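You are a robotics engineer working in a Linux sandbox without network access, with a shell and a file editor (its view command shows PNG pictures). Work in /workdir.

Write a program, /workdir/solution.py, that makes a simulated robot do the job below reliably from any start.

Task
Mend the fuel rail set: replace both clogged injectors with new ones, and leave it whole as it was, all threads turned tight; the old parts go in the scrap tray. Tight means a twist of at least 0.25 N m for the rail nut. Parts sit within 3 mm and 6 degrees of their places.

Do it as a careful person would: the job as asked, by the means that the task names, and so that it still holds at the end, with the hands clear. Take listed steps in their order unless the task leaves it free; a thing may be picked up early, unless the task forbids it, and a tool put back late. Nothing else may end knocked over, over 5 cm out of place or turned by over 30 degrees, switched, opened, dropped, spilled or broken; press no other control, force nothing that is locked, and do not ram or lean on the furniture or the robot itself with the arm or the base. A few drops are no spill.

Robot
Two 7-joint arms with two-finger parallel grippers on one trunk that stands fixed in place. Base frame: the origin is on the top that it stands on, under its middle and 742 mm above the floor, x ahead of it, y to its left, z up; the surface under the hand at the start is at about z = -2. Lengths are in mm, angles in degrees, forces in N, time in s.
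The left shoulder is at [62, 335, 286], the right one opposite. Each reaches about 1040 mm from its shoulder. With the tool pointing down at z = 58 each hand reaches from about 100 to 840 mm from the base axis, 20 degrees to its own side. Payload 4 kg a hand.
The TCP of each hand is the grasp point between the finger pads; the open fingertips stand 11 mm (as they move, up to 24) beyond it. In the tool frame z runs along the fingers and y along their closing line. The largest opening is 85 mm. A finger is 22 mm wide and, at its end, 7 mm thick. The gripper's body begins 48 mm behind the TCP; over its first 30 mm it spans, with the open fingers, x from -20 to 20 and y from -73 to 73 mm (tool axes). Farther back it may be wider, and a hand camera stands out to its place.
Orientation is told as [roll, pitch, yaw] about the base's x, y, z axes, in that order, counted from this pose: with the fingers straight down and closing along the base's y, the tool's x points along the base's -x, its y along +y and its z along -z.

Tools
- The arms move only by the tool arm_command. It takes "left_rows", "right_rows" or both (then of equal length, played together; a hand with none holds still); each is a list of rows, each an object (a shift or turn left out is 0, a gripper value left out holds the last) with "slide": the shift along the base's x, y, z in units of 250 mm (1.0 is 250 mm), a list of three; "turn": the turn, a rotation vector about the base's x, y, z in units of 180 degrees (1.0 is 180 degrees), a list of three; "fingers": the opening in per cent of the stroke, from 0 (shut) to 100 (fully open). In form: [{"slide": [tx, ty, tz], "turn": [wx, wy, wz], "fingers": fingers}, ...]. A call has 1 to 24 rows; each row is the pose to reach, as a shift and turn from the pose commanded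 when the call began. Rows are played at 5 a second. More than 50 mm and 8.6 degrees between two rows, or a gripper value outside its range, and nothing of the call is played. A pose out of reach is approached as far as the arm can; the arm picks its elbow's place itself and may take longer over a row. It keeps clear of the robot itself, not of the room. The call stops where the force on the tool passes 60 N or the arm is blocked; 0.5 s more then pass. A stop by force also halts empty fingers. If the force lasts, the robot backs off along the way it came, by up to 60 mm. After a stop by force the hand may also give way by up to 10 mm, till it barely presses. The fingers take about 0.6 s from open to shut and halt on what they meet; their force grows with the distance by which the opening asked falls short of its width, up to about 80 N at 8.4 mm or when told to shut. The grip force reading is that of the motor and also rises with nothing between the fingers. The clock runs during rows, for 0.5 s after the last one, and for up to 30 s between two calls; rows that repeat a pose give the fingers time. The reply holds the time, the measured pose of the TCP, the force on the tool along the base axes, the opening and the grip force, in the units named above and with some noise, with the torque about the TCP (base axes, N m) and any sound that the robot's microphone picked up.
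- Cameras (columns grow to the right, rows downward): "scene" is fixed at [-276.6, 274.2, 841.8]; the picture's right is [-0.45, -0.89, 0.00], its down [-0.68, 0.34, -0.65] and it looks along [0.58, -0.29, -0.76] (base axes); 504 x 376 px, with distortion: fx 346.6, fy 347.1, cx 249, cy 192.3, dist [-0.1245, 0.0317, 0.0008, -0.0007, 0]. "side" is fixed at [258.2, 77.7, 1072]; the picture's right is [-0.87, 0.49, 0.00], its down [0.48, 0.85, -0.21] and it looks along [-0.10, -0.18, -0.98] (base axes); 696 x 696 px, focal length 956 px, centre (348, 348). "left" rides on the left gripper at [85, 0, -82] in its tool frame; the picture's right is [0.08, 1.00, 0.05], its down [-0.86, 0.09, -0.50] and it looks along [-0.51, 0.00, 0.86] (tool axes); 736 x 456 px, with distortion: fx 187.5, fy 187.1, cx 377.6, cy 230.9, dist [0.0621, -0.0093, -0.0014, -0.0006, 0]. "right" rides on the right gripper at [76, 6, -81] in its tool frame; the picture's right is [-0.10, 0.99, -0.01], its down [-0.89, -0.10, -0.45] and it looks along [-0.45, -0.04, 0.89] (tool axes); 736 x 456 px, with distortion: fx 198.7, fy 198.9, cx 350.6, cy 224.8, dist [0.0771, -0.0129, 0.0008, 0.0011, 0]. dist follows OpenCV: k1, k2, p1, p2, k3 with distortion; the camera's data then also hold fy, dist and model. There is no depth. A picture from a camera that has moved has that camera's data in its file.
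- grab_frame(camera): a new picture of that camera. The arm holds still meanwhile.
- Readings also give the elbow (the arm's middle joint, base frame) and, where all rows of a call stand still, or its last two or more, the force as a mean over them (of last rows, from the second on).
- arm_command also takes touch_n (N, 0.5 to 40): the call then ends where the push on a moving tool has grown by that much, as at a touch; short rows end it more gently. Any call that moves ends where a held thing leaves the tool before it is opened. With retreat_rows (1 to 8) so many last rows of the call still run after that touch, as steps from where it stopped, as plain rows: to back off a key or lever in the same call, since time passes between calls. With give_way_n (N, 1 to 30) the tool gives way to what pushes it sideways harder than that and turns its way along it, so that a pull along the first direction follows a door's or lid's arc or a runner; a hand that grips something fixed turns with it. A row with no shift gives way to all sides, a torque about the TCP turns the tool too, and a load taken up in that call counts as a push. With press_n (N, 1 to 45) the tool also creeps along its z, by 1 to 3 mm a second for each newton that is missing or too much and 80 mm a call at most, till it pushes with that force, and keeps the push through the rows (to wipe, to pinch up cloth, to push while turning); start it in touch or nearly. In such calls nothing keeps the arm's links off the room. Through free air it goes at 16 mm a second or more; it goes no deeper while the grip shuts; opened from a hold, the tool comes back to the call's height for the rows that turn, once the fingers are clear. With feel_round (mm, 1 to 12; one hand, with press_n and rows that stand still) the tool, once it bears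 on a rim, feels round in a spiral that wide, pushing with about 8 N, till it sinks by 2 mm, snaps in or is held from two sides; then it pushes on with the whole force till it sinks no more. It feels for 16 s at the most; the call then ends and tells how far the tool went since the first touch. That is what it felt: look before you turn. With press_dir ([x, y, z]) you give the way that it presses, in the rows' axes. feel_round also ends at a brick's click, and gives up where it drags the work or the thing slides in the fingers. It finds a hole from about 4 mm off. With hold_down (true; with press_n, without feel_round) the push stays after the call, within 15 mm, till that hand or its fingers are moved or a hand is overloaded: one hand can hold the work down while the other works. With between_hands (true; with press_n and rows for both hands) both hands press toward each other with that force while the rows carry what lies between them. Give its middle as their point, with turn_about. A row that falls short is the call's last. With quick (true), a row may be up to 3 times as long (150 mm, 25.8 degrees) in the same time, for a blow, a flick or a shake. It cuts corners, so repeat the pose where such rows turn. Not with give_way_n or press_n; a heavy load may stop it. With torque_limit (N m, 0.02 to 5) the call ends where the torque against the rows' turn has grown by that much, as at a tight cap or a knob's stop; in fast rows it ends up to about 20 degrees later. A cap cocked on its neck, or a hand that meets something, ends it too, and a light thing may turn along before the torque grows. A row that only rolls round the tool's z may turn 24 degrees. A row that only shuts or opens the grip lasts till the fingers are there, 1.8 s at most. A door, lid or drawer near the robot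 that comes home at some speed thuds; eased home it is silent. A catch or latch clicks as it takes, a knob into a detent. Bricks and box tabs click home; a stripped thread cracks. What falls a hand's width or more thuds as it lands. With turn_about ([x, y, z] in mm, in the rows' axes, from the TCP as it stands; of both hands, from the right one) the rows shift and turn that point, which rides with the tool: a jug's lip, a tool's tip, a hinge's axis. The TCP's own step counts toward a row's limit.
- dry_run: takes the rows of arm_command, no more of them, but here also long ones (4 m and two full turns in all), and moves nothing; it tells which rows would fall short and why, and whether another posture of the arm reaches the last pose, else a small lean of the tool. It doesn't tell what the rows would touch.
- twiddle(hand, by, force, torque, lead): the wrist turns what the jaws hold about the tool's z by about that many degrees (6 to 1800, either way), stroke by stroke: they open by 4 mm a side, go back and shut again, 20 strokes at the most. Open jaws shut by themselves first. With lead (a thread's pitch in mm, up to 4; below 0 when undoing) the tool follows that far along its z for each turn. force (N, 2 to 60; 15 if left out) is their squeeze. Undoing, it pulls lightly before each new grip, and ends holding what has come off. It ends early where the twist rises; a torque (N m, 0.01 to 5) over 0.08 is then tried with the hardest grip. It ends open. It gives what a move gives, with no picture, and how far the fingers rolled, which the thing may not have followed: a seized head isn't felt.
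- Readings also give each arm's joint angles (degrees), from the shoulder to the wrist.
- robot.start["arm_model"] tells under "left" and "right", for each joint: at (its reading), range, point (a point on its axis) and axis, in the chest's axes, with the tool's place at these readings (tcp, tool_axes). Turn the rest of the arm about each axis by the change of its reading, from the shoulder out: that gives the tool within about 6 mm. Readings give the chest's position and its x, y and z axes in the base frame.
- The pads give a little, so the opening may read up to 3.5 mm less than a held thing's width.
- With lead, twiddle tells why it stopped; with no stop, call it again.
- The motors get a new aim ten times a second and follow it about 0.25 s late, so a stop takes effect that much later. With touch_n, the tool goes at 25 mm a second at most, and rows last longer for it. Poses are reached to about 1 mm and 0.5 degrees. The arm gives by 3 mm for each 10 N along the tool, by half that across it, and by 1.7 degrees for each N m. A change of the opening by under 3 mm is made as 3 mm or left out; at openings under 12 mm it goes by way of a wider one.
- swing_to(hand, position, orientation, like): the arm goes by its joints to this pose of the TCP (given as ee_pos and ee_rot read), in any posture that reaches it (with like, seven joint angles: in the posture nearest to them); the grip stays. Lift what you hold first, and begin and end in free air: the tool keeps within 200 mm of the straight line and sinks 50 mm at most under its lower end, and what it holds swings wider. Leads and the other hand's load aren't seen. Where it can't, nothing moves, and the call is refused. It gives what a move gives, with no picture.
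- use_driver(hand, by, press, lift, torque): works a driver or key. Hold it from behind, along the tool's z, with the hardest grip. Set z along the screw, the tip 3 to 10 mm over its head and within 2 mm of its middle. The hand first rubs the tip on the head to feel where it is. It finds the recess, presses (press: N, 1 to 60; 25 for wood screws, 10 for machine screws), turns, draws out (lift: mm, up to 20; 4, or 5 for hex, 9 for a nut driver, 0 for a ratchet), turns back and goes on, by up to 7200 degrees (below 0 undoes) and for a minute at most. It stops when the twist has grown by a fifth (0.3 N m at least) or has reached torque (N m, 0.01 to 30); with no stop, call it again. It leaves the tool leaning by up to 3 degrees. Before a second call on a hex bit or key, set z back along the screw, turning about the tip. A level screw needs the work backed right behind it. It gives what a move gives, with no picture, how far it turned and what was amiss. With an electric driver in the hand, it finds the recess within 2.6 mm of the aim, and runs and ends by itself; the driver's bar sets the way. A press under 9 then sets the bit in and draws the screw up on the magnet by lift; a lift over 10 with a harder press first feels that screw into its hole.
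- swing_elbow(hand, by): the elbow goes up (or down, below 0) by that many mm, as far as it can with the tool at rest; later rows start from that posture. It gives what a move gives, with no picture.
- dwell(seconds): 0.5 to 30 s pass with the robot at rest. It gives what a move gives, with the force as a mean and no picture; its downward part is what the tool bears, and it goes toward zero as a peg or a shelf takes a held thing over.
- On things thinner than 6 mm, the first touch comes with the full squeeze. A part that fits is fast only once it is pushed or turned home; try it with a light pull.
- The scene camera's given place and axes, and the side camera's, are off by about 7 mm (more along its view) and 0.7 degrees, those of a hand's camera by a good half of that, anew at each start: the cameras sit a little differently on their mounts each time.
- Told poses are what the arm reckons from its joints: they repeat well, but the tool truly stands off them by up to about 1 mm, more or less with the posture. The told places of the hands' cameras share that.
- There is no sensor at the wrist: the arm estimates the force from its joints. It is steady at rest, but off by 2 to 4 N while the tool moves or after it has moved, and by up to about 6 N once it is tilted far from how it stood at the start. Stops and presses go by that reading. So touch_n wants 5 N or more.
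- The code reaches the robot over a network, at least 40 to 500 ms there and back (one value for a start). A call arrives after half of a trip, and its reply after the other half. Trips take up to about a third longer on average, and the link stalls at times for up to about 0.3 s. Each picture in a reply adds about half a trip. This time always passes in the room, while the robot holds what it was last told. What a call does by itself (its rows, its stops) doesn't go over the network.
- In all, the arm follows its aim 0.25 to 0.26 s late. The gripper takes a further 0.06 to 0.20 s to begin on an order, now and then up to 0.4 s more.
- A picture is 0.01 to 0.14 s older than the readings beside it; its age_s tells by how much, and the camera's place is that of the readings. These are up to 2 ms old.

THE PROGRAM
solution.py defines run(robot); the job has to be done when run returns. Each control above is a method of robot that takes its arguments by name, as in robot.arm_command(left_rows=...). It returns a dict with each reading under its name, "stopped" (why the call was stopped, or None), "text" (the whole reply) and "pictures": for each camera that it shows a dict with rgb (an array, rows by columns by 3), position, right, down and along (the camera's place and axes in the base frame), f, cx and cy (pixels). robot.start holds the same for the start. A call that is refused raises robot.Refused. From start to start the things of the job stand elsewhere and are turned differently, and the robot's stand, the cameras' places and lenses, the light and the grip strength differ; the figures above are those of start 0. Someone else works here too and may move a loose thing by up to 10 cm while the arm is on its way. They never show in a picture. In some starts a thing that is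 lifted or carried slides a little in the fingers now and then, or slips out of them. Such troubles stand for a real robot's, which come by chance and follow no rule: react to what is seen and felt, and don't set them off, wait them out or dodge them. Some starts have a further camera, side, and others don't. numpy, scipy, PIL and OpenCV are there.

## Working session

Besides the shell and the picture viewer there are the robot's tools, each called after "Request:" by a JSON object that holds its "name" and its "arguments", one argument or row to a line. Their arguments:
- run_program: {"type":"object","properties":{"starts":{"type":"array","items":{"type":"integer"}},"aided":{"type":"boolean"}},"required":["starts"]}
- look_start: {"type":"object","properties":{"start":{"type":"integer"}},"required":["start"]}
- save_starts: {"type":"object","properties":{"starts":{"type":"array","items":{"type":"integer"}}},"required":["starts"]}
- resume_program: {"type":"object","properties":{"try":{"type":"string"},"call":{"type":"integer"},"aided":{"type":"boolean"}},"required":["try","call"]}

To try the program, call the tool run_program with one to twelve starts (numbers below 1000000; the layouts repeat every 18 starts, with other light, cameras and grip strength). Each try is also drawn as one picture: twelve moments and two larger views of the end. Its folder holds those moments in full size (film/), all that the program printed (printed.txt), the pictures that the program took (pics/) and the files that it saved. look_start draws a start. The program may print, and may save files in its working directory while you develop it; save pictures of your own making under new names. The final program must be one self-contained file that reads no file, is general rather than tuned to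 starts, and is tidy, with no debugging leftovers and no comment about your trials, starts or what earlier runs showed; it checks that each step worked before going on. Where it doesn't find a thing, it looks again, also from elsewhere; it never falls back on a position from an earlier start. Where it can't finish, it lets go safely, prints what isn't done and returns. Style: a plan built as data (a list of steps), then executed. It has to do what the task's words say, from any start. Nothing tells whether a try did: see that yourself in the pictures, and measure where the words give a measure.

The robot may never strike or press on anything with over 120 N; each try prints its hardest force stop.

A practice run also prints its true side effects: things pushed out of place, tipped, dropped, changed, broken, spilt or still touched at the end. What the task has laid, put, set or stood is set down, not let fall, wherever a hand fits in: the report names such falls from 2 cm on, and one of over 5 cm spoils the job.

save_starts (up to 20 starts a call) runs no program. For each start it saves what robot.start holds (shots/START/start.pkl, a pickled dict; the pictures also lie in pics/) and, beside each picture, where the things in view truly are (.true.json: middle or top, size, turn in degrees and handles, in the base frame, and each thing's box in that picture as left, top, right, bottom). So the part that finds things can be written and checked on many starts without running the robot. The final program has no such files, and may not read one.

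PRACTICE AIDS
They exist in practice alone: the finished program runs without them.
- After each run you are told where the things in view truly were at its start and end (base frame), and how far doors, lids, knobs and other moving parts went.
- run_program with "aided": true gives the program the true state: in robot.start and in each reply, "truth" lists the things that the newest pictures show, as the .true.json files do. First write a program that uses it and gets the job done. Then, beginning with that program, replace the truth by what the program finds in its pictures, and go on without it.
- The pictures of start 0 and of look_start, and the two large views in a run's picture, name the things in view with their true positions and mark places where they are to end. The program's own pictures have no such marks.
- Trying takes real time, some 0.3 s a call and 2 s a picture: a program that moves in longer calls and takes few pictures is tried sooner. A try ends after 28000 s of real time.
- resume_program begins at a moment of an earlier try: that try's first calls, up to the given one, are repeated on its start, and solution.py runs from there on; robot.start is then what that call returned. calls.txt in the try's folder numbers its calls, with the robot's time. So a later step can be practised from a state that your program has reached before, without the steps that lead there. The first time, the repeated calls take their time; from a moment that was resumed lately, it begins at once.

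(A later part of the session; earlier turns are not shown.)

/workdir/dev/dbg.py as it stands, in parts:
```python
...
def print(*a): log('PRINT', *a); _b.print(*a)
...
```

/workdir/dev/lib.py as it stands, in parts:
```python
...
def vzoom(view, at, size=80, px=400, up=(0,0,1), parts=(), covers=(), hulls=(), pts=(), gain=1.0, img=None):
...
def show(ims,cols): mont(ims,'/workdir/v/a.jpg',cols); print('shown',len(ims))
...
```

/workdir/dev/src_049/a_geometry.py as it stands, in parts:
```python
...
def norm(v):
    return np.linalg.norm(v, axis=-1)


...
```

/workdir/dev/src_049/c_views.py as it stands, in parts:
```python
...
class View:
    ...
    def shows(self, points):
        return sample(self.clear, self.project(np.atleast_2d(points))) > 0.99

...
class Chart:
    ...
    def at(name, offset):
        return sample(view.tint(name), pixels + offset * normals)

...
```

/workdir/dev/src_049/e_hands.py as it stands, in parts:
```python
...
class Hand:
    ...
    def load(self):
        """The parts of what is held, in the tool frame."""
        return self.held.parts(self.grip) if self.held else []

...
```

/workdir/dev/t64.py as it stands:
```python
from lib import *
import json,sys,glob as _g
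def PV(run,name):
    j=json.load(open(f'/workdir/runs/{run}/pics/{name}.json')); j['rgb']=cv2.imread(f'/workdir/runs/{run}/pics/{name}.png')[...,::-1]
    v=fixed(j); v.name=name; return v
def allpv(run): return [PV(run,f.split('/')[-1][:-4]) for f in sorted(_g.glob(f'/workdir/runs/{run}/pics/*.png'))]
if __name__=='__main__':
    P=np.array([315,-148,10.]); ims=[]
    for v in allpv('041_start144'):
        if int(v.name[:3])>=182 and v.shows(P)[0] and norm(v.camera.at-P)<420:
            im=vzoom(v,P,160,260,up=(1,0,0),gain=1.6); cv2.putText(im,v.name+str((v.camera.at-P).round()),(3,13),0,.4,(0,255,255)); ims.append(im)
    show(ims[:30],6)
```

Request:
{"name": "run_program", "arguments": {
  "starts": [162,163,164,165,166,167,168,169,170,171,172,173]
}}

```text
start 162: the program ran to its end; ended at 1220 s after 507 calls; force stops 1, the hardest at 64 N; side effects: none; picture: runs/049_start162/film.png
truly, at the start (base frame, mm): fuel rail middle [235.0, -24.0, 115.0], turned -80.0 degrees; port injector middle [214.0, 76.0, 72.0], turned -80.0 degrees; port injector middle [225.0, 9.0, 72.0], turned -80.0 degrees; port injector middle [277.0, 146.0, 8.0], turned 52.0 degrees; port injector middle [32.0, 200.0, 7.0], turned -106.0 degrees; rail nut middle [210.0, 124.0, 133.0], turned -71.0 degrees; rail nut middle [261.0, -173.0, 132.0], turned -149.0 degrees; clogged injector middle [236.0, -59.0, 72.0], turned -80.0 degrees; clogged injector middle [248.0, -127.0, 72.0], turned -80.0 degrees; scrap tray inside top [292.0, -315.0, 2.0], turned 113.0 degrees; leaflet middle [484.0, 116.0, 128.0], turned -84.0 degrees; scrap tray middle [292.0, -315.0, 16.0], turned -67.0 degrees
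truly, at the end (base frame, mm): fuel rail middle [470.0, -400.0, 20.0], turned -140.0 degrees; port injector middle [214.0, 76.0, 72.0], turned -80.0 degrees; port injector middle [225.0, 9.0, 72.0], turned -80.0 degrees; port injector middle [236.0, -59.0, 72.0], turned -80.0 degrees; port injector middle [174.0, 79.0, 9.0], turned -169.0 degrees; rail nut middle [420.0, 474.0, 5.0], turned 50.0 degrees; rail nut middle [469.0, -275.0, 5.0], turned 85.0 degrees; clogged injector middle [336.0, -352.0, 11.0], turned 122.0 degrees; clogged injector middle [284.0, -321.0, 11.0], turned 54.0 degrees; scrap tray inside top [292.0, -315.0, 2.0], turned 113.0 degrees; scrap tray middle [292.0, -315.0, 16.0], turned -67.0 degrees
Trouble in the step 'fit the second new injector': the injector slipped out of the right hand.
Trouble in the step 'fit the second new injector': the fingers did not shut on the injector.
Trouble in the step 'fit the second new injector': the fingers did not shut on the injector.
Trouble in the step 'fit the second new injector': the fingers did not shut on the injector.
Trouble in the step 'fit the second new injector': the injector lay too cramped to be gripped.
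Trouble in the step 'fit the second new injector': the fingers did not shut on the injector.
Trouble in the step 'fit the second new injector': the fingers did not shut on the injector.
Trouble in the step 'fit the second new injector': the fingers did not shut on the injector.
Not done: fit the second new injector; put the rail back; screw the first rail nut on tight; screw the second rail nut on tight.

start 163: the program ran to its end; ended at 1269 s after 566 calls; force stops 0; side effects: none; picture: runs/049_start163/film.png
truly, at the start (base frame, mm): fuel rail middle [214.0, 83.0, 107.0], turned -84.0 degrees; port injector middle [151.0, 167.0, -1.0], turned 65.0 degrees; port injector middle [206.0, 117.0, 63.0], turned -84.0 degrees; port injector middle [295.0, 259.0, -1.0], turned 100.0 degrees; port injector middle [221.0, -19.0, 63.0], turned -84.0 degrees; rail nut middle [197.0, 232.0, 125.0], turned -16.0 degrees; rail nut middle [231.0, -66.0, 123.0], turned 34.0 degrees; clogged injector middle [198.0, 185.0, 63.0], turned -84.0 degrees; clogged injector middle [213.0, 49.0, 63.0], turned -84.0 degrees; scrap tray inside top [255.0, -200.0, -6.0], turned 111.0 degrees; leaflet middle [501.0, 135.0, 121.0], turned -74.0 degrees; scrap tray middle [255.0, -200.0, 8.0], turned -69.0 degrees
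truly, at the end (base frame, mm): fuel rail middle [214.0, 83.0, 107.0], turned -84.0 degrees; port injector middle [198.0, 185.0, 63.0], turned -82.0 degrees; port injector middle [206.0, 117.0, 63.0], turned -84.0 degrees; port injector middle [213.0, 49.0, 63.0], turned -84.0 degrees; port injector middle [221.0, -19.0, 63.0], turned -84.0 degrees; rail nut middle [503.0, -113.0, -2.0], turned 49.0 degrees; rail nut middle [421.0, -175.0, -2.0], turned 70.0 degrees; clogged injector middle [271.0, -223.0, 3.0], turned 120.0 degrees; clogged injector middle [258.0, -191.0, 3.0], turned 77.0 degrees; scrap tray inside top [255.0, -200.0, -6.0], turned 111.0 degrees
Trouble in the step 'screw the first rail nut on tight': there is no pose with room enough.
Trouble in the step 'screw the first rail nut on tight': there is no pose with room enough.
Trouble in the step 'screw the first rail nut on tight': there is no pose with room enough.
Trouble in the step 'screw the first rail nut on tight': there is no pose with room enough.
Trouble in the step 'screw the first rail nut on tight': there is no pose with room enough.
Trouble in the step 'screw the first rail nut on tight': there is no pose with room enough.
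Trouble in the step 'screw the first rail nut on tight': there is no pose with room enough.
Trouble in the step 'screw the first rail nut on tight': there is no pose with room enough.
Not done: screw the first rail nut on tight; screw the second rail nut on tight.

start 164: the program ran to its end; ended at 1585 s after 742 calls; force stops 0; side effects: none; picture: runs/049_start164/film.png
truly, at the start (base frame, mm): fuel rail middle [277.0, 90.0, 110.0], turned -103.0 degrees; port injector middle [295.0, 189.0, 68.0], turned -103.0 degrees; port injector middle [280.0, 124.0, 68.0], turned -103.0 degrees; port injector middle [425.0, 419.0, 5.0], turned 82.0 degrees; port injector middle [341.0, 395.0, 5.0], turned 38.0 degrees; rail nut middle [310.0, 233.0, 127.0], turned 19.0 degrees; rail nut middle [243.0, -54.0, 126.0], turned -103.0 degrees; clogged injector middle [265.0, 58.0, 68.0], turned -103.0 degrees; clogged injector middle [249.0, -7.0, 68.0], turned -103.0 degrees; scrap tray inside top [219.0, -198.0, 0.0], turned 94.0 degrees; leaflet middle [539.0, 126.0, 137.0], turned -98.0 degrees; scrap tray middle [219.0, -198.0, 13.0], turned -86.0 degrees
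truly, at the end (base frame, mm): fuel rail middle [276.0, 90.0, 110.0], turned -103.0 degrees; port injector middle [295.0, 189.0, 68.0], turned -103.0 degrees; port injector middle [280.0, 124.0, 68.0], turned -103.0 degrees; port injector middle [265.0, 58.0, 68.0], turned -104.0 degrees; port injector middle [249.0, -7.0, 68.0], turned -103.0 degrees; rail nut middle [310.0, 233.0, 126.0], turned -122.0 degrees; rail nut middle [243.0, -54.0, 126.0], turned -70.0 degrees; clogged injector middle [200.0, -195.0, 9.0], turned 152.0 degrees; clogged injector middle [236.0, -225.0, 9.0], turned 128.0 degrees; scrap tray inside top [219.0, -198.0, 0.0], turned 94.0 degrees
A rail nut has taken a twist of 0.29 N m.
A rail nut has taken a twist of 0.38 N m.
The fuel rail set is mended.

start 165: the program ran to its end; ended at 1538 s after 756 calls; force stops 0; side effects: none; picture: runs/049_start165/film.png
truly, at the start (base frame, mm): fuel rail middle [279.0, 81.0, 125.0], turned -81.0 degrees; port injector middle [198.0, 425.0, 4.0], turned 126.0 degrees; port injector middle [267.0, 118.0, 77.0], turned -81.0 degrees; port injector middle [181.0, 57.0, 4.0], turned 144.0 degrees; port injector middle [293.0, -34.0, 77.0], turned -81.0 degrees; rail nut middle [251.0, 247.0, 143.0], turned -81.0 degrees; rail nut middle [307.0, -86.0, 143.0], turned -81.0 degrees; clogged injector middle [280.0, 42.0, 77.0], turned -81.0 degrees; clogged injector middle [255.0, 194.0, 77.0], turned -81.0 degrees; scrap tray inside top [326.0, -189.0, -1.0], turned 98.0 degrees; leaflet middle [515.0, 225.0, 129.0], turned -82.0 degrees; scrap tray middle [326.0, -189.0, 14.0], turned -82.0 degrees
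truly, at the end (base frame, mm): fuel rail middle [279.0, 80.0, 125.0], turned -80.0 degrees; port injector middle [280.0, 42.0, 77.0], turned -81.0 degrees; port injector middle [267.0, 118.0, 77.0], turned -81.0 degrees; port injector middle [255.0, 194.0, 77.0], turned -84.0 degrees; port injector middle [293.0, -34.0, 77.0], turned -81.0 degrees; rail nut middle [251.0, 247.0, 143.0], turned -17.0 degrees; rail nut middle [307.0, -86.0, 143.0], turned -3.0 degrees; clogged injector middle [337.0, -173.0, 9.0], turned 98.0 degrees; clogged injector middle [358.0, -209.0, 9.0], turned 132.0 degrees; scrap tray inside top [326.0, -189.0, -1.0], turned 99.0 degrees
Trouble in the step 'take off the rail': the rail slipped out of the left hand.
Trouble in the step 'fit the first new injector': the injector slipped out of the left hand.
Trouble in the step 'fit the second new injector': the injector slipped out of the right hand.
A rail nut has taken a twist of 0.63 N m.
A rail nut has taken a twist of 0.49 N m.
The fuel rail set is mended.

start 166: the program ran to its end; ended at 1428 s after 675 calls; force stops 0; side effects: none; picture: runs/049_start166/film.png
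truly, at the start (base frame, mm): fuel rail middle [218.0, 64.0, 112.0], turned -80.0 degrees; port injector middle [85.0, 144.0, 7.0], turned 2.0 degrees; port injector middle [208.0, 97.0, 70.0], turned -80.0 degrees; port injector middle [219.0, 31.0, 70.0], turned -80.0 degrees; port injector middle [111.0, 224.0, 7.0], turned -27.0 degrees; rail nut middle [193.0, 209.0, 128.0], turned -80.0 degrees; rail nut middle [242.0, -80.0, 129.0], turned 126.0 degrees; clogged injector middle [197.0, 162.0, 70.0], turned -80.0 degrees; clogged injector middle [230.0, -35.0, 70.0], turned -80.0 degrees; scrap tray inside top [272.0, -199.0, 3.0], turned 87.0 degrees; leaflet middle [493.0, 42.0, 125.0], turned -74.0 degrees; scrap tray middle [272.0, -199.0, 17.0], turned -93.0 degrees
truly, at the end (base frame, mm): fuel rail middle [218.0, 65.0, 112.0], turned -81.0 degrees; port injector middle [197.0, 162.0, 70.0], turned -81.0 degrees; port injector middle [208.0, 97.0, 70.0], turned -80.0 degrees; port injector middle [219.0, 31.0, 70.0], turned -80.0 degrees; port injector middle [230.0, -35.0, 70.0], turned -80.0 degrees; rail nut middle [193.0, 209.0, 128.0], turned 7.0 degrees; rail nut middle [242.0, -80.0, 128.0], turned -131.0 degrees; clogged injector middle [250.0, -189.0, 11.0], turned 141.0 degrees; clogged injector middle [286.0, -226.0, 11.0], turned 119.0 degrees; scrap tray inside top [272.0, -199.0, 3.0], turned 87.0 degrees
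Trouble in the step 'screw the first rail nut on tight': the nut is no longer where it was.
A rail nut has taken a twist of 0.54 N m.
A rail nut has taken a twist of 0.43 N m.
The fuel rail set is mended.

start 167: the program ran to its end; ended at 1489 s after 668 calls; force stops 0; side effects: none; picture: runs/049_start167/film.png
truly, at the start (base frame, mm): fuel rail middle [284.0, 93.0, 110.0], turned -90.0 degrees; port injector middle [200.0, 7.0, 5.0], turned -135.0 degrees; port injector middle [279.0, 127.0, 68.0], turned -90.0 degrees; port injector middle [280.0, 60.0, 68.0], turned -90.0 degrees; port injector middle [198.0, 400.0, 5.0], turned 60.0 degrees; rail nut middle [284.0, 240.0, 125.0], turned -90.0 degrees; rail nut middle [284.0, -53.0, 127.0], turned -80.0 degrees; clogged injector middle [279.0, 194.0, 68.0], turned -90.0 degrees; clogged injector middle [280.0, -7.0, 68.0], turned -90.0 degrees; scrap tray inside top [292.0, -177.0, 1.0], turned 100.0 degrees; leaflet middle [568.0, 124.0, 124.0], turned -100.0 degrees; scrap tray middle [292.0, -177.0, 15.0], turned -80.0 degrees
truly, at the end (base frame, mm): fuel rail middle [284.0, 94.0, 110.0], turned -90.0 degrees; port injector middle [280.0, -7.0, 68.0], turned -89.0 degrees; port injector middle [279.0, 127.0, 68.0], turned -90.0 degrees; port injector middle [280.0, 60.0, 68.0], turned -90.0 degrees; port injector middle [279.0, 194.0, 68.0], turned -92.0 degrees; rail nut middle [284.0, 240.0, 125.0], turned 48.0 degrees; rail nut middle [284.0, -53.0, 125.0], turned -30.0 degrees; clogged injector middle [262.0, -175.0, 9.0], turned 156.0 degrees; clogged injector middle [312.0, -202.0, 9.0], turned 130.0 degrees; scrap tray inside top [292.0, -178.0, 1.0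], turned 100.0 degrees
Trouble in the step 'screw the first rail nut on tight': the nut is no longer where it was.
A rail nut has taken a twist of 0.48 N m.
A rail nut has taken a twist of 0.66 N m.
The fuel rail set is mended.

start 168: the program ran to its end; ended at 1352 s after 682 calls; force stops 0; side effects: none; picture: runs/049_start168/film.png
truly, at the start (base frame, mm): fuel rail middle [274.0, 70.0, 116.0], turned -83.0 degrees; port injector middle [86.0, 177.0, 2.0], turned 140.0 degrees; port injector middle [167.0, 50.0, 2.0], turned -42.0 degrees; port injector middle [274.0, 33.0, 70.0], turned -83.0 degrees; port injector middle [283.0, -39.0, 70.0], turned -83.0 degrees; rail nut middle [255.0, 228.0, 133.0], turned 71.0 degrees; rail nut middle [294.0, -88.0, 135.0], turned 139.0 degrees; clogged injector middle [265.0, 105.0, 70.0], turned -83.0 degrees; clogged injector middle [256.0, 177.0, 70.0], turned -83.0 degrees; scrap tray inside top [319.0, -214.0, -3.0], turned 89.0 degrees; leaflet middle [545.0, 180.0, 129.0], turned -83.0 degrees; scrap tray middle [319.0, -214.0, 11.0], turned -91.0 degrees
truly, at the end (base frame, mm): fuel rail middle [274.0, 70.0, 116.0], turned -83.0 degrees; port injector middle [265.0, 105.0, 70.0], turned -85.0 degrees; port injector middle [256.0, 177.0, 70.0], turned -86.0 degrees; port injector middle [274.0, 33.0, 70.0], turned -83.0 degrees; port injector middle [283.0, -39.0, 70.0], turned -83.0 degrees; rail nut middle [255.0, 228.0, 133.0], turned -9.0 degrees; rail nut middle [294.0, -88.0, 133.0], turned -32.0 degrees; clogged injector middle [337.0, -242.0, 6.0], turned 119.0 degrees; clogged injector middle [291.0, -205.0, 6.0], turned 155.0 degrees; scrap tray inside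 top [319.0, -215.0, -3.0], turned 89.0 degrees
Trouble in the step 'take off the second rail nut': the nut slipped out of the right hand.
Trouble in the step 'take off the second rail nut': the nut slipped out of the right hand.
Trouble in the step 'take off the second rail nut': the nut slipped out of the right hand.
A rail nut has taken a twist of 0.60 N m.
A rail nut has taken a twist of 0.61 N m.
The fuel rail set is mended.

start 169: the program ran to its end; ended at 1768 s after 703 calls; force stops 0; side effects: none; picture: runs/049_start169/film.png
truly, at the start (base frame, mm): fuel rail middle [266.0, 42.0, 108.0], turned -78.0 degrees; port injector middle [347.0, 343.0, 3.0], turned -162.0 degrees; port injector middle [254.0, 74.0, 66.0], turned -78.0 degrees; port injector middle [185.0, 173.0, 7.0], turned -153.0 degrees; port injector middle [283.0, -57.0, 66.0], turned -78.0 degrees; rail nut middle [234.0, 186.0, 124.0], turned -78.0 degrees; rail nut middle [298.0, -102.0, 127.0], turned 47.0 degrees; clogged injector middle [269.0, 8.0, 66.0], turned -78.0 degrees; clogged injector middle [240.0, 140.0, 66.0], turned -78.0 degrees; scrap tray inside top [311.0, -264.0, -2.0], turned 88.0 degrees; leaflet middle [498.0, 63.0, 120.0], turned -73.0 degrees; scrap tray middle [311.0, -264.0, 12.0], turned -92.0 degrees
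truly, at the end (base frame, mm): fuel rail middle [266.0, 43.0, 108.0], turned -78.0 degrees; port injector middle [240.0, 140.0, 66.0], turned -79.0 degrees; port injector middle [254.0, 74.0, 66.0], turned -78.0 degrees; port injector middle [269.0, 9.0, 66.0], turned -79.0 degrees; port injector middle [283.0, -57.0, 66.0], turned -78.0 degrees; rail nut middle [234.0, 186.0, 124.0], turned -142.0 degrees; rail nut middle [298.0, -102.0, 124.0], turned -39.0 degrees; clogged injector middle [346.0, -283.0, 7.0], turned 145.0 degrees; clogged injector middle [290.0, -265.0, 7.0], turned 158.0 degrees; scrap tray inside top [311.0, -264.0, -2.0], turned 88.0 degrees
A rail nut has taken a twist of 0.41 N m.
A rail nut has taken a twist of 0.46 N m.
The fuel rail set is mended.

start 170: the program ran to its end; ended at 2053 s after 830 calls; force stops 0; side effects: none; picture: runs/049_start170/film.png
truly, at the start (base frame, mm): fuel rail middle [306.0, -95.0, 109.0], turned -90.0 degrees; port injector middle [301.0, 6.0, 66.0], turned -90.0 degrees; port injector middle [301.0, -61.0, 66.0], turned -90.0 degrees; port injector middle [285.0, 106.0, 3.0], turned 136.0 degrees; port injector middle [310.0, 279.0, 4.0], turned 112.0 degrees; rail nut middle [305.0, 52.0, 126.0], turned -16.0 degrees; rail nut middle [307.0, -242.0, 124.0], turned -90.0 degrees; clogged injector middle [301.0, -129.0, 66.0], turned -90.0 degrees; clogged injector middle [302.0, -196.0, 66.0], turned -90.0 degrees; scrap tray inside top [294.0, -371.0, -2.0], turned 88.0 degrees; scrap tray middle [294.0, -371.0, 11.0], turned -92.0 degrees; leaflet middle [577.0, -152.0, 137.0], turned -88.0 degrees
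truly, at the end (base frame, mm): fuel rail middle [306.0, -96.0, 108.0], turned -90.0 degrees; port injector middle [301.0, 6.0, 66.0], turned -90.0 degrees; port injector middle [301.0, -61.0, 66.0], turned -90.0 degrees; port injector middle [302.0, -196.0, 66.0], turned -89.0 degrees; port injector middle [301.0, -129.0, 66.0], turned -90.0 degrees; rail nut middle [305.0, 52.0, 124.0], turned 128.0 degrees; rail nut middle [307.0, -242.0, 124.0], turned -56.0 degrees; clogged injector middle [248.0, -382.0, 7.0], turned 30.0 degrees; clogged injector middle [304.0, -359.0, 7.0], turned 53.0 degrees; scrap tray inside top [294.0, -371.0, -2.0], turned 88.0 degrees; scrap tray middle [294.0, -371.0, 11.0], turned -92.0 degrees
Trouble in the step 'take off the first rail nut': the nut slipped out of the left hand.
A rail nut has taken a twist of 0.51 N m.
A rail nut has taken a twist of 0.60 N m.
The fuel rail set is mended.

start 171: the program ran to its end; ended at 1502 s after 758 calls; force stops 0; side effects: none; picture: runs/049_start171/film.png
truly, at the start (base frame, mm): fuel rail middle [235.0, 112.0, 108.0], turned -95.0 degrees; port injector middle [153.0, 317.0, 1.0], turned -78.0 degrees; port injector middle [233.0, 146.0, 65.0], turned -95.0 degrees; port injector middle [415.0, 295.0, 1.0], turned -52.0 degrees; port injector middle [221.0, 11.0, 65.0], turned -95.0 degrees; rail nut middle [248.0, 260.0, 123.0], turned -95.0 degrees; rail nut middle [222.0, -36.0, 125.0], turned -95.0 degrees; clogged injector middle [227.0, 79.0, 65.0], turned -95.0 degrees; clogged injector middle [239.0, 213.0, 65.0], turned -95.0 degrees; scrap tray inside top [192.0, -180.0, -3.0], turned 91.0 degrees; leaflet middle [496.0, 4.0, 129.0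], turned -106.0 degrees
truly, at the end (base frame, mm): fuel rail middle [235.0, 112.0, 107.0], turned -95.0 degrees; port injector middle [239.0, 213.0, 65.0], turned -94.0 degrees; port injector middle [233.0, 146.0, 65.0], turned -95.0 degrees; port injector middle [227.0, 79.0, 65.0], turned -94.0 degrees; port injector middle [221.0, 11.0, 65.0], turned -95.0 degrees; rail nut middle [248.0, 260.0, 123.0], turned -29.0 degrees; rail nut middle [222.0, -36.0, 123.0], turned -74.0 degrees; clogged injector middle [211.0, -207.0, 5.0], turned 119.0 degrees; clogged injector middle [170.0, -156.0, 5.0], turned 131.0 degrees; scrap tray inside top [192.0, -180.0, -3.0], turned 91.0 degrees
Trouble in the step 'fit the first new injector': the injector is no longer where it was.
A rail nut has taken a twist of 0.66 N m.
A rail nut has taken a twist of 0.61 N m.
The fuel rail set is mended.

start 172: the program ran to its end; ended at 1459 s after 705 calls; force stops 0; side effects: none; picture: runs/049_start172/film.png
truly, at the start (base frame, mm): fuel rail middle [273.0, -94.0, 113.0], turned -101.0 degrees; port injector middle [287.0, 6.0, 71.0], turned -101.0 degrees; port injector middle [274.0, -60.0, 71.0], turned -101.0 degrees; port injector middle [140.0, -6.0, 8.0], turned -70.0 degrees; port injector middle [420.0, 134.0, 8.0], turned -179.0 degrees; rail nut middle [300.0, 50.0, 129.0], turned -101.0 degrees; rail nut middle [245.0, -238.0, 129.0], turned -101.0 degrees; clogged injector middle [262.0, -126.0, 71.0], turned -101.0 degrees; clogged injector middle [249.0, -191.0, 71.0], turned -101.0 degrees; scrap tray inside top [194.0, -382.0, 4.0], turned 83.0 degrees; leaflet middle [577.0, -71.0, 142.0], turned -100.0 degrees; scrap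 tray middle [194.0, -382.0, 18.0], turned -97.0 degrees
truly, at the end (base frame, mm): fuel rail middle [272.0, -94.0, 113.0], turned -101.0 degrees; port injector middle [287.0, 6.0, 71.0], turned -101.0 degrees; port injector middle [274.0, -60.0, 71.0], turned -101.0 degrees; port injector middle [262.0, -126.0, 71.0], turned -100.0 degrees; port injector middle [249.0, -191.0, 71.0], turned -100.0 degrees; rail nut middle [300.0, 50.0, 129.0], turned -69.0 degrees; rail nut middle [245.0, -238.0, 129.0], turned 85.0 degrees; clogged injector middle [147.0, -390.0, 13.0], turned 15.0 degrees; clogged injector middle [214.0, -414.0, 13.0], turned 112.0 degrees; scrap tray inside top [194.0, -382.0, 4.0], turned 83.0 degrees; scrap tray middle [194.0, -382.0, 18.0], turned -97.0 degrees
A rail nut has taken a twist of 0.53 N m.
A rail nut has taken a twist of 0.52 N m.
The fuel rail set is mended.

start 173: the program ran to its end; ended at 1368 s after 660 calls; force stops 0; side effects: none; picture: runs/049_start173/film.png
truly, at the start (base frame, mm): fuel rail middle [282.0, -42.0, 121.0], turned -89.0 degrees; port injector middle [124.0, 214.0, 3.0], turned -110.0 degrees; port injector middle [277.0, -4.0, 73.0], turned -89.0 degrees; port injector middle [277.0, -81.0, 73.0], turned -89.0 degrees; port injector middle [417.0, 124.0, 1.0], turned 55.0 degrees; rail nut middle [280.0, 125.0, 139.0], turned -89.0 degrees; rail nut middle [284.0, -210.0, 139.0], turned 84.0 degrees; clogged injector middle [276.0, 72.0, 73.0], turned -89.0 degrees; clogged injector middle [278.0, -157.0, 73.0], turned -89.0 degrees; scrap tray inside top [154.0, -76.0, -4.0], turned -180.0 degrees; leaflet middle [573.0, -48.0, 114.0], turned -87.0 degrees
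truly, at the end (base frame, mm): fuel rail middle [282.0, -42.0, 121.0], turned -89.0 degrees; port injector middle [276.0, 72.0, 73.0], turned -90.0 degrees; port injector middle [277.0, -4.0, 73.0], turned -89.0 degrees; port injector middle [277.0, -81.0, 73.0], turned -89.0 degrees; port injector middle [278.0, -157.0, 73.0], turned -90.0 degrees; rail nut middle [280.0, 125.0, 138.0], turned 32.0 degrees; rail nut middle [284.0, -210.0, 138.0], turned -73.0 degrees; clogged injector middle [147.0, -73.0, 11.0], turned -142.0 degrees; clogged injector middle [197.0, -44.0, 5.0], turned -155.0 degrees; scrap tray inside top [154.0, -76.0, -4.0], turned -180.0 degrees
A rail nut has taken a twist of 0.54 N m.
A rail nut has taken a twist of 0.69 N m.
The fuel rail set is mended.
```

View /workdir/runs/049_start163/film.png

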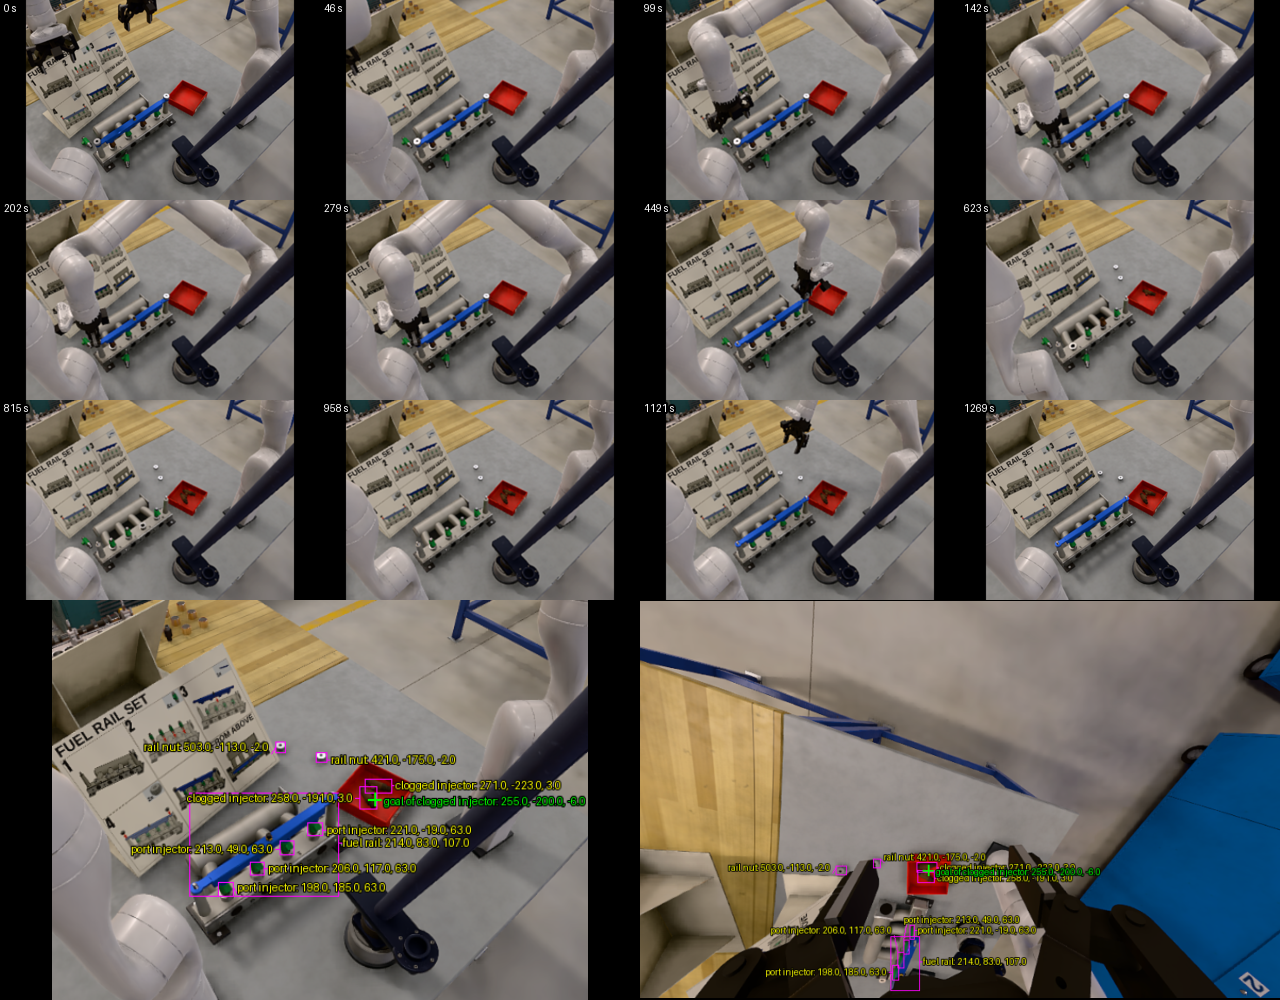

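```bash
cd /workdir; python3 - <<'E'
import glob,json,numpy as np
for f in sorted(glob.glob('/workdir/runs/049_start163/pics/*.json')):
    d=json.load(open(f)); n=int(f.split('/')[-1][:3])
    if 40<n<260 or n>470: print(f.split('/')[-1],np.round(d['position']),np.round(d['along'],2))
E
```

```text
042_right.json [ 274. -563.  463.] [-0.04  0.37 -0.93]
048_right.json [280. 242. 255.] [-0.36 -0.11 -0.93]
052_right.json [223. 310. 254.] [-0.05 -0.37 -0.93]
055_right.json [243. 162. 255.] [-0.25  0.28 -0.93]
156_right.json [222. 310. 237.] [-0.05 -0.37 -0.93]
162_right.json [ 457. -126.  124.] [ 0.23 -0.31 -0.92]
172_right.json [280.  -0. 256.] [-0.17 -0.33 -0.93]
176_right.json [149. -71. 255.] [ 0.37  0.08 -0.92]
179_right.json [ 250. -146.  255.] [-0.14  0.34 -0.93]
246_right.json [148. -71. 234.] [ 0.37  0.08 -0.93]
251_right.json [ 358. -120.  122.] [ 0.32 -0.2  -0.93]
480_left.json [219.  50. 191.] [ 0.39  0.14 -0.91]
486_left.json [251. 564. 172.] [ 0.36 -0.22 -0.91]
489_left.json [359. 593. 172.] [-0.22 -0.36 -0.91]
493_left.json [398. 515. 149.] [-0.42  0.06 -0.91]
497_left.json [397. 516. 108.] [-0.41  0.06 -0.91]
503_left.json [225.   5. 233.] [-0.04  0.42 -0.9 ]
528_right.json [ 532. -273.  159.] [-0.22  0.31 -0.93]
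532_right.json [ 459. -126.  158.] [ 0.22 -0.31 -0.93]
541_left.json [ 436. -153.  252.] [ 0.37  0.2  -0.91]
544_left.json [ 357. -155.  154.] [ 0.71  0.21 -0.67]
552_right.json [ 498. -274.  149.] [-0.04  0.73 -0.69]
557_right.json [ 508. -124.  217.] [ 0.04  0.05 -1.  ]
564_right.json [ 457. -262.  154.] [ 0.16  0.7  -0.7 ]
568_right.json [ 510. -145.  262.] [ 0.03  0.05 -1.  ]
574_right.json [ 458. -242.  113.] [ 0.15  0.7  -0.7 ]
578_right.json [ 550. -157.  257.] [-0.16  0.08 -0.98]
585_right.json [ 429. -232.  167.] [ 0.31  0.59 -0.75]
588_right.json [ 539. -288.  196.] [-0.21  0.67 -0.71]
593_right.json [ 498. -256.  105.] [-0.04  0.73 -0.68]
596_right.json [ 498. -196.  312.] [-0.03  0.38 -0.93]
601_right.json [ 499. -295.  194.] [-0.04  0.72 -0.69]
604_right.json [ 540. -187.  312.] [-0.22  0.31 -0.92]
614_left.json [ 436. -154.  312.] [ 0.37  0.2  -0.91]
617_left.json [ 357. -154.  155.] [ 0.72  0.21 -0.66]
```

```bash
cd /workdir/dev; cat > t89.py <<'E'
from t64 import *
r='049_start162'; ims=[]; P=np.array([180,75,12.])
for v in allpv(r):
    n=int(v.name[:3])
    if n>=330 and v.shows(P)[0] and norm(v.camera.at-P)<330:
        print(v.name,v.camera.at.round(),v.camera.axes[:,2])
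        im=vzoom(v,P,170,250,up=(1,0,0.3),gain=1.4); cv2.putText(im,v.name,(3,13),0,.4,(0,255,255)); ims.append(im)
show(ims[-30:],6)
E
python3 t89.py; tail -150 ../runs/049_start162/calls.txt | awk '{printf "%s:%s:%s ", $1,$2,substr($4,1,4)}'
```

```text
333_left [158. -69. 233.] [ 0.33  0.11 -0.94]
345_left [242. -59. 199.] [ 0.31  0.17 -0.93]
414_left [252. 107. 271.] [-0.28 -0.22 -0.93]
418_left [171. -17. 271.] [-0.05  0.35 -0.94]
424_left [ 89.  50. 151.] [ 0.36  0.24 -0.9 ]
438_left [260.  61. 270.] [-0.35 -0.05 -0.93]
441_left [128.  -5. 269.] [ 0.13  0.33 -0.93]
447_left [238.  50. 166.] [-0.17  0.16 -0.97]
458_left [263.  84. 270.] [-0.35 -0.05 -0.93]
461_left [132.  17. 272.] [ 0.13  0.33 -0.94]
466_left [205.  44. 175.] [ 0.04  0.2  -0.98]
476_left [254. 128. 269.] [-0.28 -0.22 -0.93]
479_left [173.   4. 270.] [-0.05  0.35 -0.94]
501_left [239. 110. 223.] [-0.28 -0.22 -0.93]
506_left [ 88.  34. 224.] [ 0.28  0.22 -0.94]
511_left [238.  31. 163.] [-0.19  0.27 -0.94]
522_left [249.  43. 269.] [-0.33  0.13 -0.93]
526_left [102.  51. 269.] [ 0.28  0.22 -0.94]
531_left [206.  44. 175.] [ 0.04  0.21 -0.98]
542_left [225. 161. 268.] [-0.13 -0.33 -0.94]
545_left [216.  13. 268.] [-0.22  0.28 -0.93]
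549_left [235.  72. 166.] [-0.15  0.1  -0.98]
shown 22
358:896.5:arm_ 359:896.9:grab 360:898.7:dry_ 361:904.4:arm_ 362:908.3:arm_ 363:908.8:dry_ 364:913.6:arm_ 365:913.9:grab 366:914.6:dry_ 367:919.9:arm_ 368:921.9:swin 369:922.2:grab 370:925.8:arm_ 371:926.2:dry_ 372:931.1:arm_ 373:933.9:swin 374:934.2:grab 375:937.4:arm_ 376:937.9:dry_ 377:943.5:arm_ 378:946.6:arm_ 379:947.8:arm_ 380:951.0:arm_ 381:952.6:arm_ 382:954.3:arm_ 383:956.2:arm_ 384:957.9:arm_ 385:959.5:arm_ 386:960.0:dry_ 387:962.6:arm_ 388:963.0:grab 389:963.8:dry_ 390:969.1:arm_ 391:969.4:grab 392:972.9:arm_ 393:973.4:dry_ 394:979.0:arm_ 395:980.5:arm_ 396:980.9:grab 397:983.7:arm_ 398:985.0:arm_ 399:988.1:arm_ 400:990.3:arm_ 401:992.1:arm_ 402:994.2:arm_ 403:996.1:arm_ 404:997.8:arm_ 405:998.2:dry_ 406:1000.7:arm_ 407:1001.0:grab 408:1001.8:dry_ 409:1007.0:arm_ 410:1007.4:grab 411:1010.9:arm_ 412:1011.4:dry_ 413:1017.0:arm_ 414:1018.6:arm_ 415:1018.9:grab 416:1021.6:arm_ 417:1024.5:arm_ 418:1026.6:arm_ 419:1028.4:arm_ 420:1030.2:arm_ 421:1032.1:arm_ 422:1032.6:dry_ 423:1035.4:arm_ 424:1035.7:grab 425:1036.5:dry_ 426:1041.9:arm_ 427:1042.2:grab 428:1045.6:dry_ 429:1051.4:arm_ 430:1052.7:arm_ 431:1057.1:swin 432:1058.8:arm_ 433:1059.3:dry_ 434:1065.0:arm_ 435:1066.7:arm_ 436:1069.8:arm_ 437:1071.4:arm_ 438:1072.5:arm_ 439:1075.8:arm_ 440:1077.5:arm_ 441:1078.9:arm_ 442:1080.7:arm_ 443:1081.5:dry_ 444:1087.2:arm_ 445:1088.4:arm_ 446:1088.9:dry_ 447:1094.2:arm_ 448:1094.6:grab 449:1095.4:dry_ 450:1101.0:arm_ 451:1103.4:arm_ 452:1106.2:swin 453:1106.6:grab 454:1110.0:arm_ 455:1110.5:dry_ 456:1116.2:arm_ 457:1118.7:arm_ 458:1119.0:grab 459:1121.8:arm_ 460:1123.1:arm_ 461:1126.0:arm_ 462:1127.8:arm_ 463:1130.1:arm_ 464:1132.2:arm_ 465:1134.0:arm_ 466:1135.6:arm_ 467:1136.1:dry_ 468:1139.1:arm_ 469:1139.5:grab 470:1140.3:dry_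 471:1145.6:arm_ 472:1145.9:grab 473:1149.7:arm_ 474:1150.3:dry_ 475:1156.0:arm_ 476:1158.2:arm_ 477:1158.6:grab 478:1161.4:arm_ 479:1162.7:arm_ 480:1164.0:arm_ 481:1167.1:arm_ 482:1169.3:arm_ 483:1171.1:arm_ 484:1173.1:arm_ 485:1174.8:arm_ 486:1175.2:dry_ 487:1178.6:arm_ 488:1178.9:grab 489:1179.7:dry_ 490:1185.0:arm_ 491:1185.4:grab 492:1189.0:arm_ 493:1189.5:dry_ 494:1194.1:arm_ 495:1194.5:grab 496:1197.6:arm_ 497:1198.1:dry_ 498:1200.4:arm_ 499:1201.7:arm_ 500:1204.5:arm_ 501:1206.1:arm_ 502:1207.4:arm_ 503:1209.5:arm_ 504:1211.1:arm_ 505:1211.5:dry_ 506:1216.7:arm_ 507:1219.7:swin 
```

View /workdir/v/a.jpg

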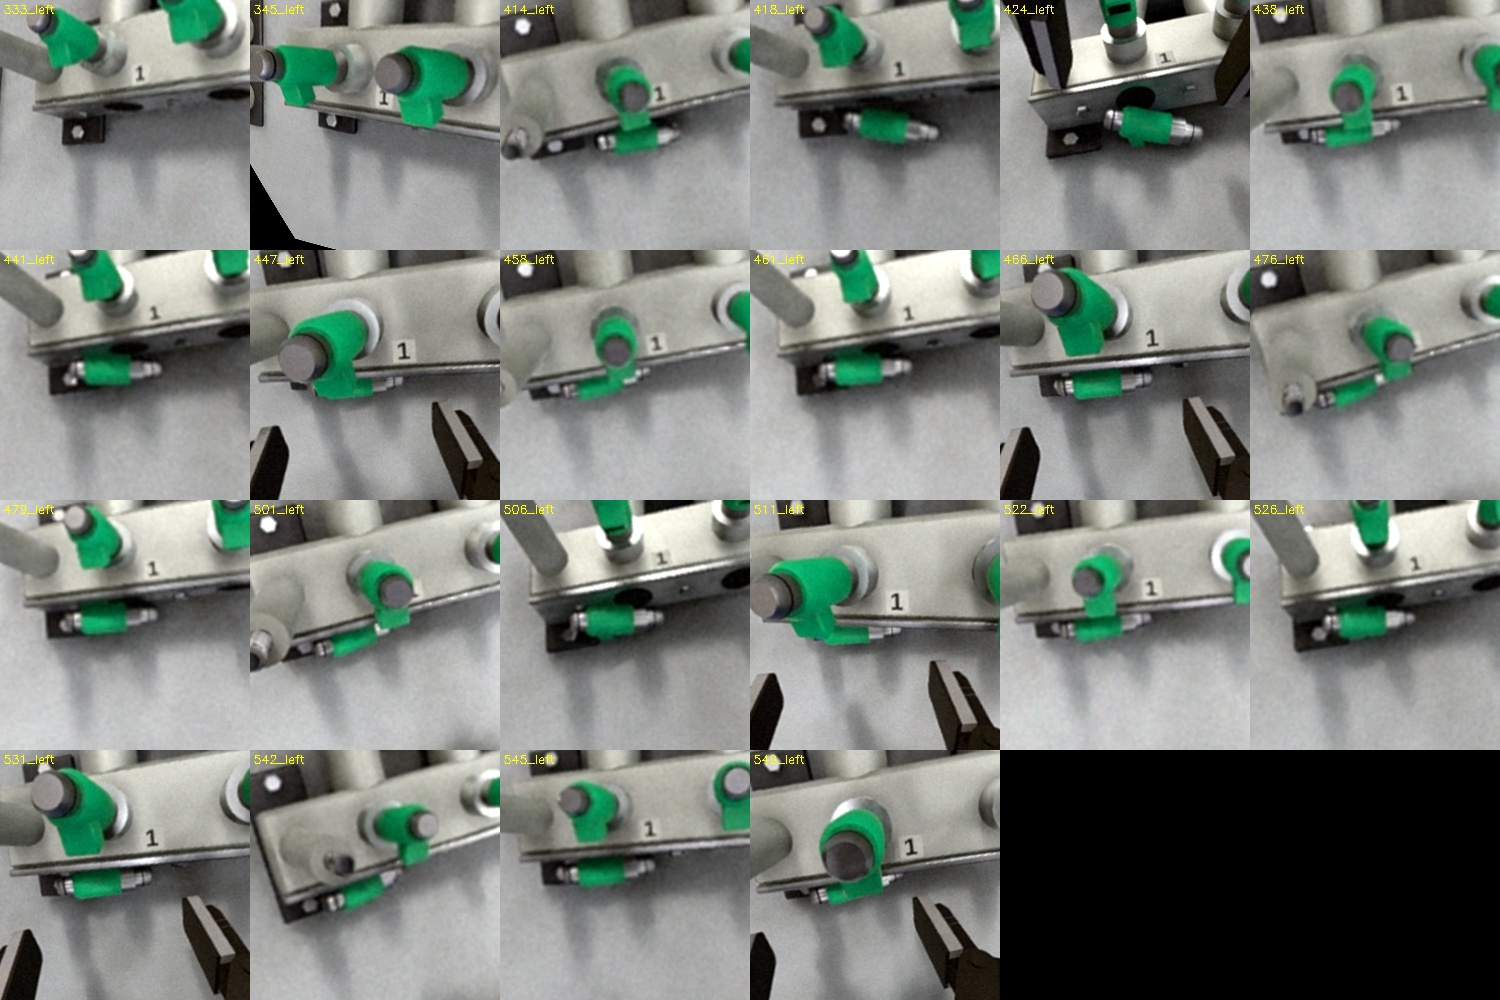

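```bash
cd /workdir/dev; cat mke26.py; cut -c1-220 e26.py; cat dbg.py; cat lg.sh; grep -n "def above_table" -A8 src/*.py
```

```text
# experiment that resumes 041_start144 after the slip, with the bench embedded
from t65 import *
import base64,zlib
w,b,nut,look=setup()
blob=base64.b64encode(zlib.compress(pickle.dumps((b,[h.correction for h in w.hands],[h.mount for h in w.hands]))))
open('e26.py','w').write('''
import io,base64,zlib
class _U(_p.Unpickler):
    def find_class(s,m,n): return globals()[n] if m=='lib' else super().find_class(m,n)
def restore(w):
    w.bench,C,M=_U(io.BytesIO(zlib.decompress(base64.b64decode(%r)))).load()
    for h,c,m in zip(w.hands,C,M): h.correction,h.mount=c,m
    nut=w.bench.nuts[1]; nut.home=nut.pose; nut.taker=w.hands[1]; nut.pose=upright(w.hands[1].pose.at)
_run2=run
def run(robot):
    for c in ('left','right'): robot.start.setdefault('pictures',{})[c]=robot.grab_frame(camera=c)['pictures'][c]
    _run2(robot)
PLAN[:]=[('restore',restore),PLAN[2],PLAN[-1]]
ATTEMPTS=4
'''%blob)
# offline plan check
nut.pose=nut.centred(np.array([315,-148,12.]),axes_from(turn(Z*96)@X,Z))
Worker.go=lambda s,h,p,g=None: print('go',h.name,p.at,p.axes[:,2],heading(p.axes[:,0]),h.gauge(Solid(s.surroundings(nut)),1)(p.moved(-20*Z)))
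Hand.feel=lambda *a:True; Hand.shift=lambda s,v,*a,**k:print('drag',v); Hand.move=lambda *a:0
import time; t=time.time(); w.drag_out(nut); print(time.time()-t)

import io,base64,zlib
class _U(_p.Unpickler):
    def find_class(s,m,n): return globals()[n] if m=='lib' else super().find_class(m,n)
def restore(w):
    w.bench,C,M=_U(io.BytesIO(zlib.decompress(base64.b64decode(b'eJzMvH2c3+ld1rulu+1Cpa11edRKjydgaSWsp4M251Vmf6FhaJieIYmZmc4DM7PZnU02mW4m2ZlMJpk8NLW19QQOStSW8hCLYuVBiiith8qmKPhSKawKAhVqWlSKAm2pPZSK9Mxmv9d16/W531rOH0f547S
    for h,c,m in zip(w.hands,C,M): h.correction,h.mount=c,m
    nut=w.bench.nuts[1]; nut.home=nut.pose; nut.taker=w.hands[1]; nut.pose=upright(w.hands[1].pose.at)
_run2=run
def run(robot):
    for c in ('left','right'): robot.start.setdefault('pictures',{})[c]=robot.grab_frame(camera=c)['pictures'][c]
    _run2(robot)
PLAN[:]=[('restore',restore),PLAN[2],PLAN[10],PLAN[-1]]
ATTEMPTS=4

# ---- dev instrumentation
import builtins as _b, pickle as _p, time as _t, sys as _s
np.set_printoptions(precision=2, suppress=True, linewidth=220)
_log = open('log.txt', 'w'); _S = dict(t=0, n=0, calls=0, truth=None)
def log(*a): _b.print('%6.1f #%d' % (_S['t'], _S['calls']), *a, file=_log, flush=True)
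def print(*a): log('PRINT', *a); _b.print(*a)
def _who(k=2):
    f = _s._getframe(k); names = []
    while f and len(names) < 3:
        if not f.f_code.co_name.startswith(('_', '<')) and f.f_code.co_name not in ('command',): names.append(f.f_code.co_name)
        f = f.f_back
    return '<'.join(names)
def _rd(r): return {k: x for k, x in r.items() if k.startswith(('left_', 'right_'))}
class _Spy:
    def __init__(s, r): s.r = r; s.start = r.start; s.Refused = r.Refused; _S['truth'] = r.start.get('truth'); [p.update(readings=_rd(r.start)) for p in r.start['pictures'].values()]
    def __getattr__(s, n):
        def _f(**k):
            r = getattr(s.r, n)(**k); _S['calls'] += 1; _S['t'] = r.get('t', _S['t'])
            if n == 'grab_frame':
                _S['truth'] = r.get('truth'); r['pictures'][k['camera']]['readings'] = _rd(_S['w'].hands[0].readings); return r
            if n == 'dry_run':
                if 'every row' not in r['text']: log('   dry', _who(), r['text'][:200].replace('\n', ' | '))
                return r
            for h in ('left', 'right'):
                if h + '_rows' in k or k.get('hand') == h:
                    extra = [l[:110] for l in r['text'].split('\n') if not l.startswith(('left_', 'right_', 'chest', 't:', 'left joints', 'right joints'))]
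                    log('  ', h[0].upper(), _who(), np.array(r[h + '_ee_pos']), np.array(r[h + '_ee_rot']), 'g', r[h + '_finger_gap'], 'F', np.round(r[h + '_contact_force']).astype(int), 'T', r[h + '_wrist_torque'][2], 'q', np.round(r[h + '_joint angles']).astype(int), *extra)
            return r
        return _f
_view = Hand.look
def _pp(P): return P and (P.at, P.axes)
def _saving_view(self, picture=None):
    picture = picture or self.robot.grab_frame(camera=self.name)['pictures'][self.name]
    v = _view(self, picture); _S['n'] += 1; w = _S.get('w')
    d = dict(picture); d['rgb'] = cv2.imencode('.png', np.asarray(picture['rgb']))[1]
    _p.dump(dict(pic=d, hand=self.name, gap=self.gap, mount=_pp(self.mount), corr=_pp(self.correction), who=_who(), tag=_S.get('tag'), truth=_S['truth'], call=_S['calls'],
                 held={h.name: (h.held.name, _pp(h.grip)) for h in (w.hands if w else []) if h.held}, bench=w and w.bench and (_pp(w.bench.frame), w.bench.scale, [(t.name, _pp(t.pose)) for t in w.bench.things]), lost=w and w.bench and [t.lost for t in w.bench.things],
                 readings=picture['readings']), open('v%03d.pkl' % _S['n'], 'wb'))
    log('   view', _S['n'], self.name, _who())
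    return v
def look(self, picture=None): return _saving_view(self, picture)
Hand.look = look
def _cmp(thing, pose):
    if pose is None: return 'NONE'
    kind = thing.name.split()[-1]
    c = pose(np.array({'nut': (0, 0, 7.5), 'rail': (0, 0, 23), 'injector': (0, -5, 32)}[kind]) * thing.scale)
    T = [t for t in _S['truth'] or [] if t['name'].endswith(kind)]
    out = '%s yaw %.1f tilt %.1f' % (c.round(1), heading(pose.axes[:, 0]), angle_between(pose.axes[:, 2], Z))
    if T: t = min(T, key=lambda t: norm(c - t['centre'])); out += ' | err %s yaw %s tilt %s' % ((c - t['centre']).round(1), t['yaw'], t['tilt'])
    return out
def _watch(cls, name):
    f = getattr(cls, name)
    def _g(self, *a, **k):
        t = _t.process_time(); _S['deep'] = _S.get('deep', 0) + 1
        try: r = f(self, *a, **k)
        finally: _S['deep'] -= 1
        if _S['deep']: return r
        if name == 'fit_in_hand':
            h = _s._getframe(1).f_locals.get('taker') or _s._getframe(1).f_locals.get('self')
            log('SEE', self.name, name, _cmp(self, h.pose @ r), 'grip', r.at.round(1), 'chg', *[x.round(1) for x in a[1].way_to(r)], 'cpu %.1f' % (_t.process_time() - t))
        else: log('SEE', self.name, name, 'match %.2f' % r[1], _cmp(self, r[0]), 'cpu %.1f' % (_t.process_time() - t))
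        return r
    setattr(cls, name, _g)
for _c in Thing.__subclasses__(): _watch(_c, 'find'); _watch(_c, 'fit'); _watch(_c, 'fit_in_hand')
def _step(title, f):
    def _g(w, *a):
        _S['w'] = w; _S['tag'] = title; log('STEP', title); return f(w, *a)
    return _g
_las = look_at_seat
def look_at_seat(w, inj):
    _las(w, inj); log('SEE seat', _cmp(inj, inj.pose), 'home yaw %.1f' % heading(inj.home.axes[:, 0]))
_tm = Hand.twist_met
def twist_met(h, a):
    t = _tm(h, a); log('TWIST', a, '%.2f' % t); return t
Hand.twist_met = twist_met
_run = run
def run(robot):
    PLAN[:] = [(t, _step(t, f), *a) for t, f, *a in PLAN]
    try: _run(_Spy(robot))
    except Exception:
        import traceback; log('CRASH', traceback.format_exc()); _b.print('CRASH', traceback.format_exc()[-400:])
#!/bin/bash
# lg.sh run from to : compact log lines between call numbers
awk -v a=$2 -v b=$3 '{n=substr($2,2)+0} n>=a && n<=b' /workdir/runs/$1/log.txt | sed 's/  */ /g; s/\[ /[/g; s/ \]/]/g; s/cpu.*//; s/stopped: //; s/^ *[0-9.]* //' | ( [ -z "$Q" ] && sed 's/ q \[[^]]*\]//' || cat ) | cut -c1-${W:-170}
src/f_things.py:21:def above_table(tool, width, table):
src/f_things.py-22-    """A tool pose, drawn back as far as the opened fingertips need to clear the table."""
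src/f_things.py-23-    lowest = tool(box((-11, 11), (-width / 2 - 13, width / 2 + 13), (fingertip(width),)))[:, 2].min()
src/f_things.py-24-    return tool.backed(max(0, table + 1.5 - lowest) / max(-tool.axes[2, 2], 0.1))
src/f_things.py-25-
src/f_things.py-26-
src/f_things.py-27-@dataclass(eq=False)
src/f_things.py-28-class Thing:
src/f_things.py-29-    """A loose part with its pose as last seen or left. `home` is where `taker` took it off the set."""
```

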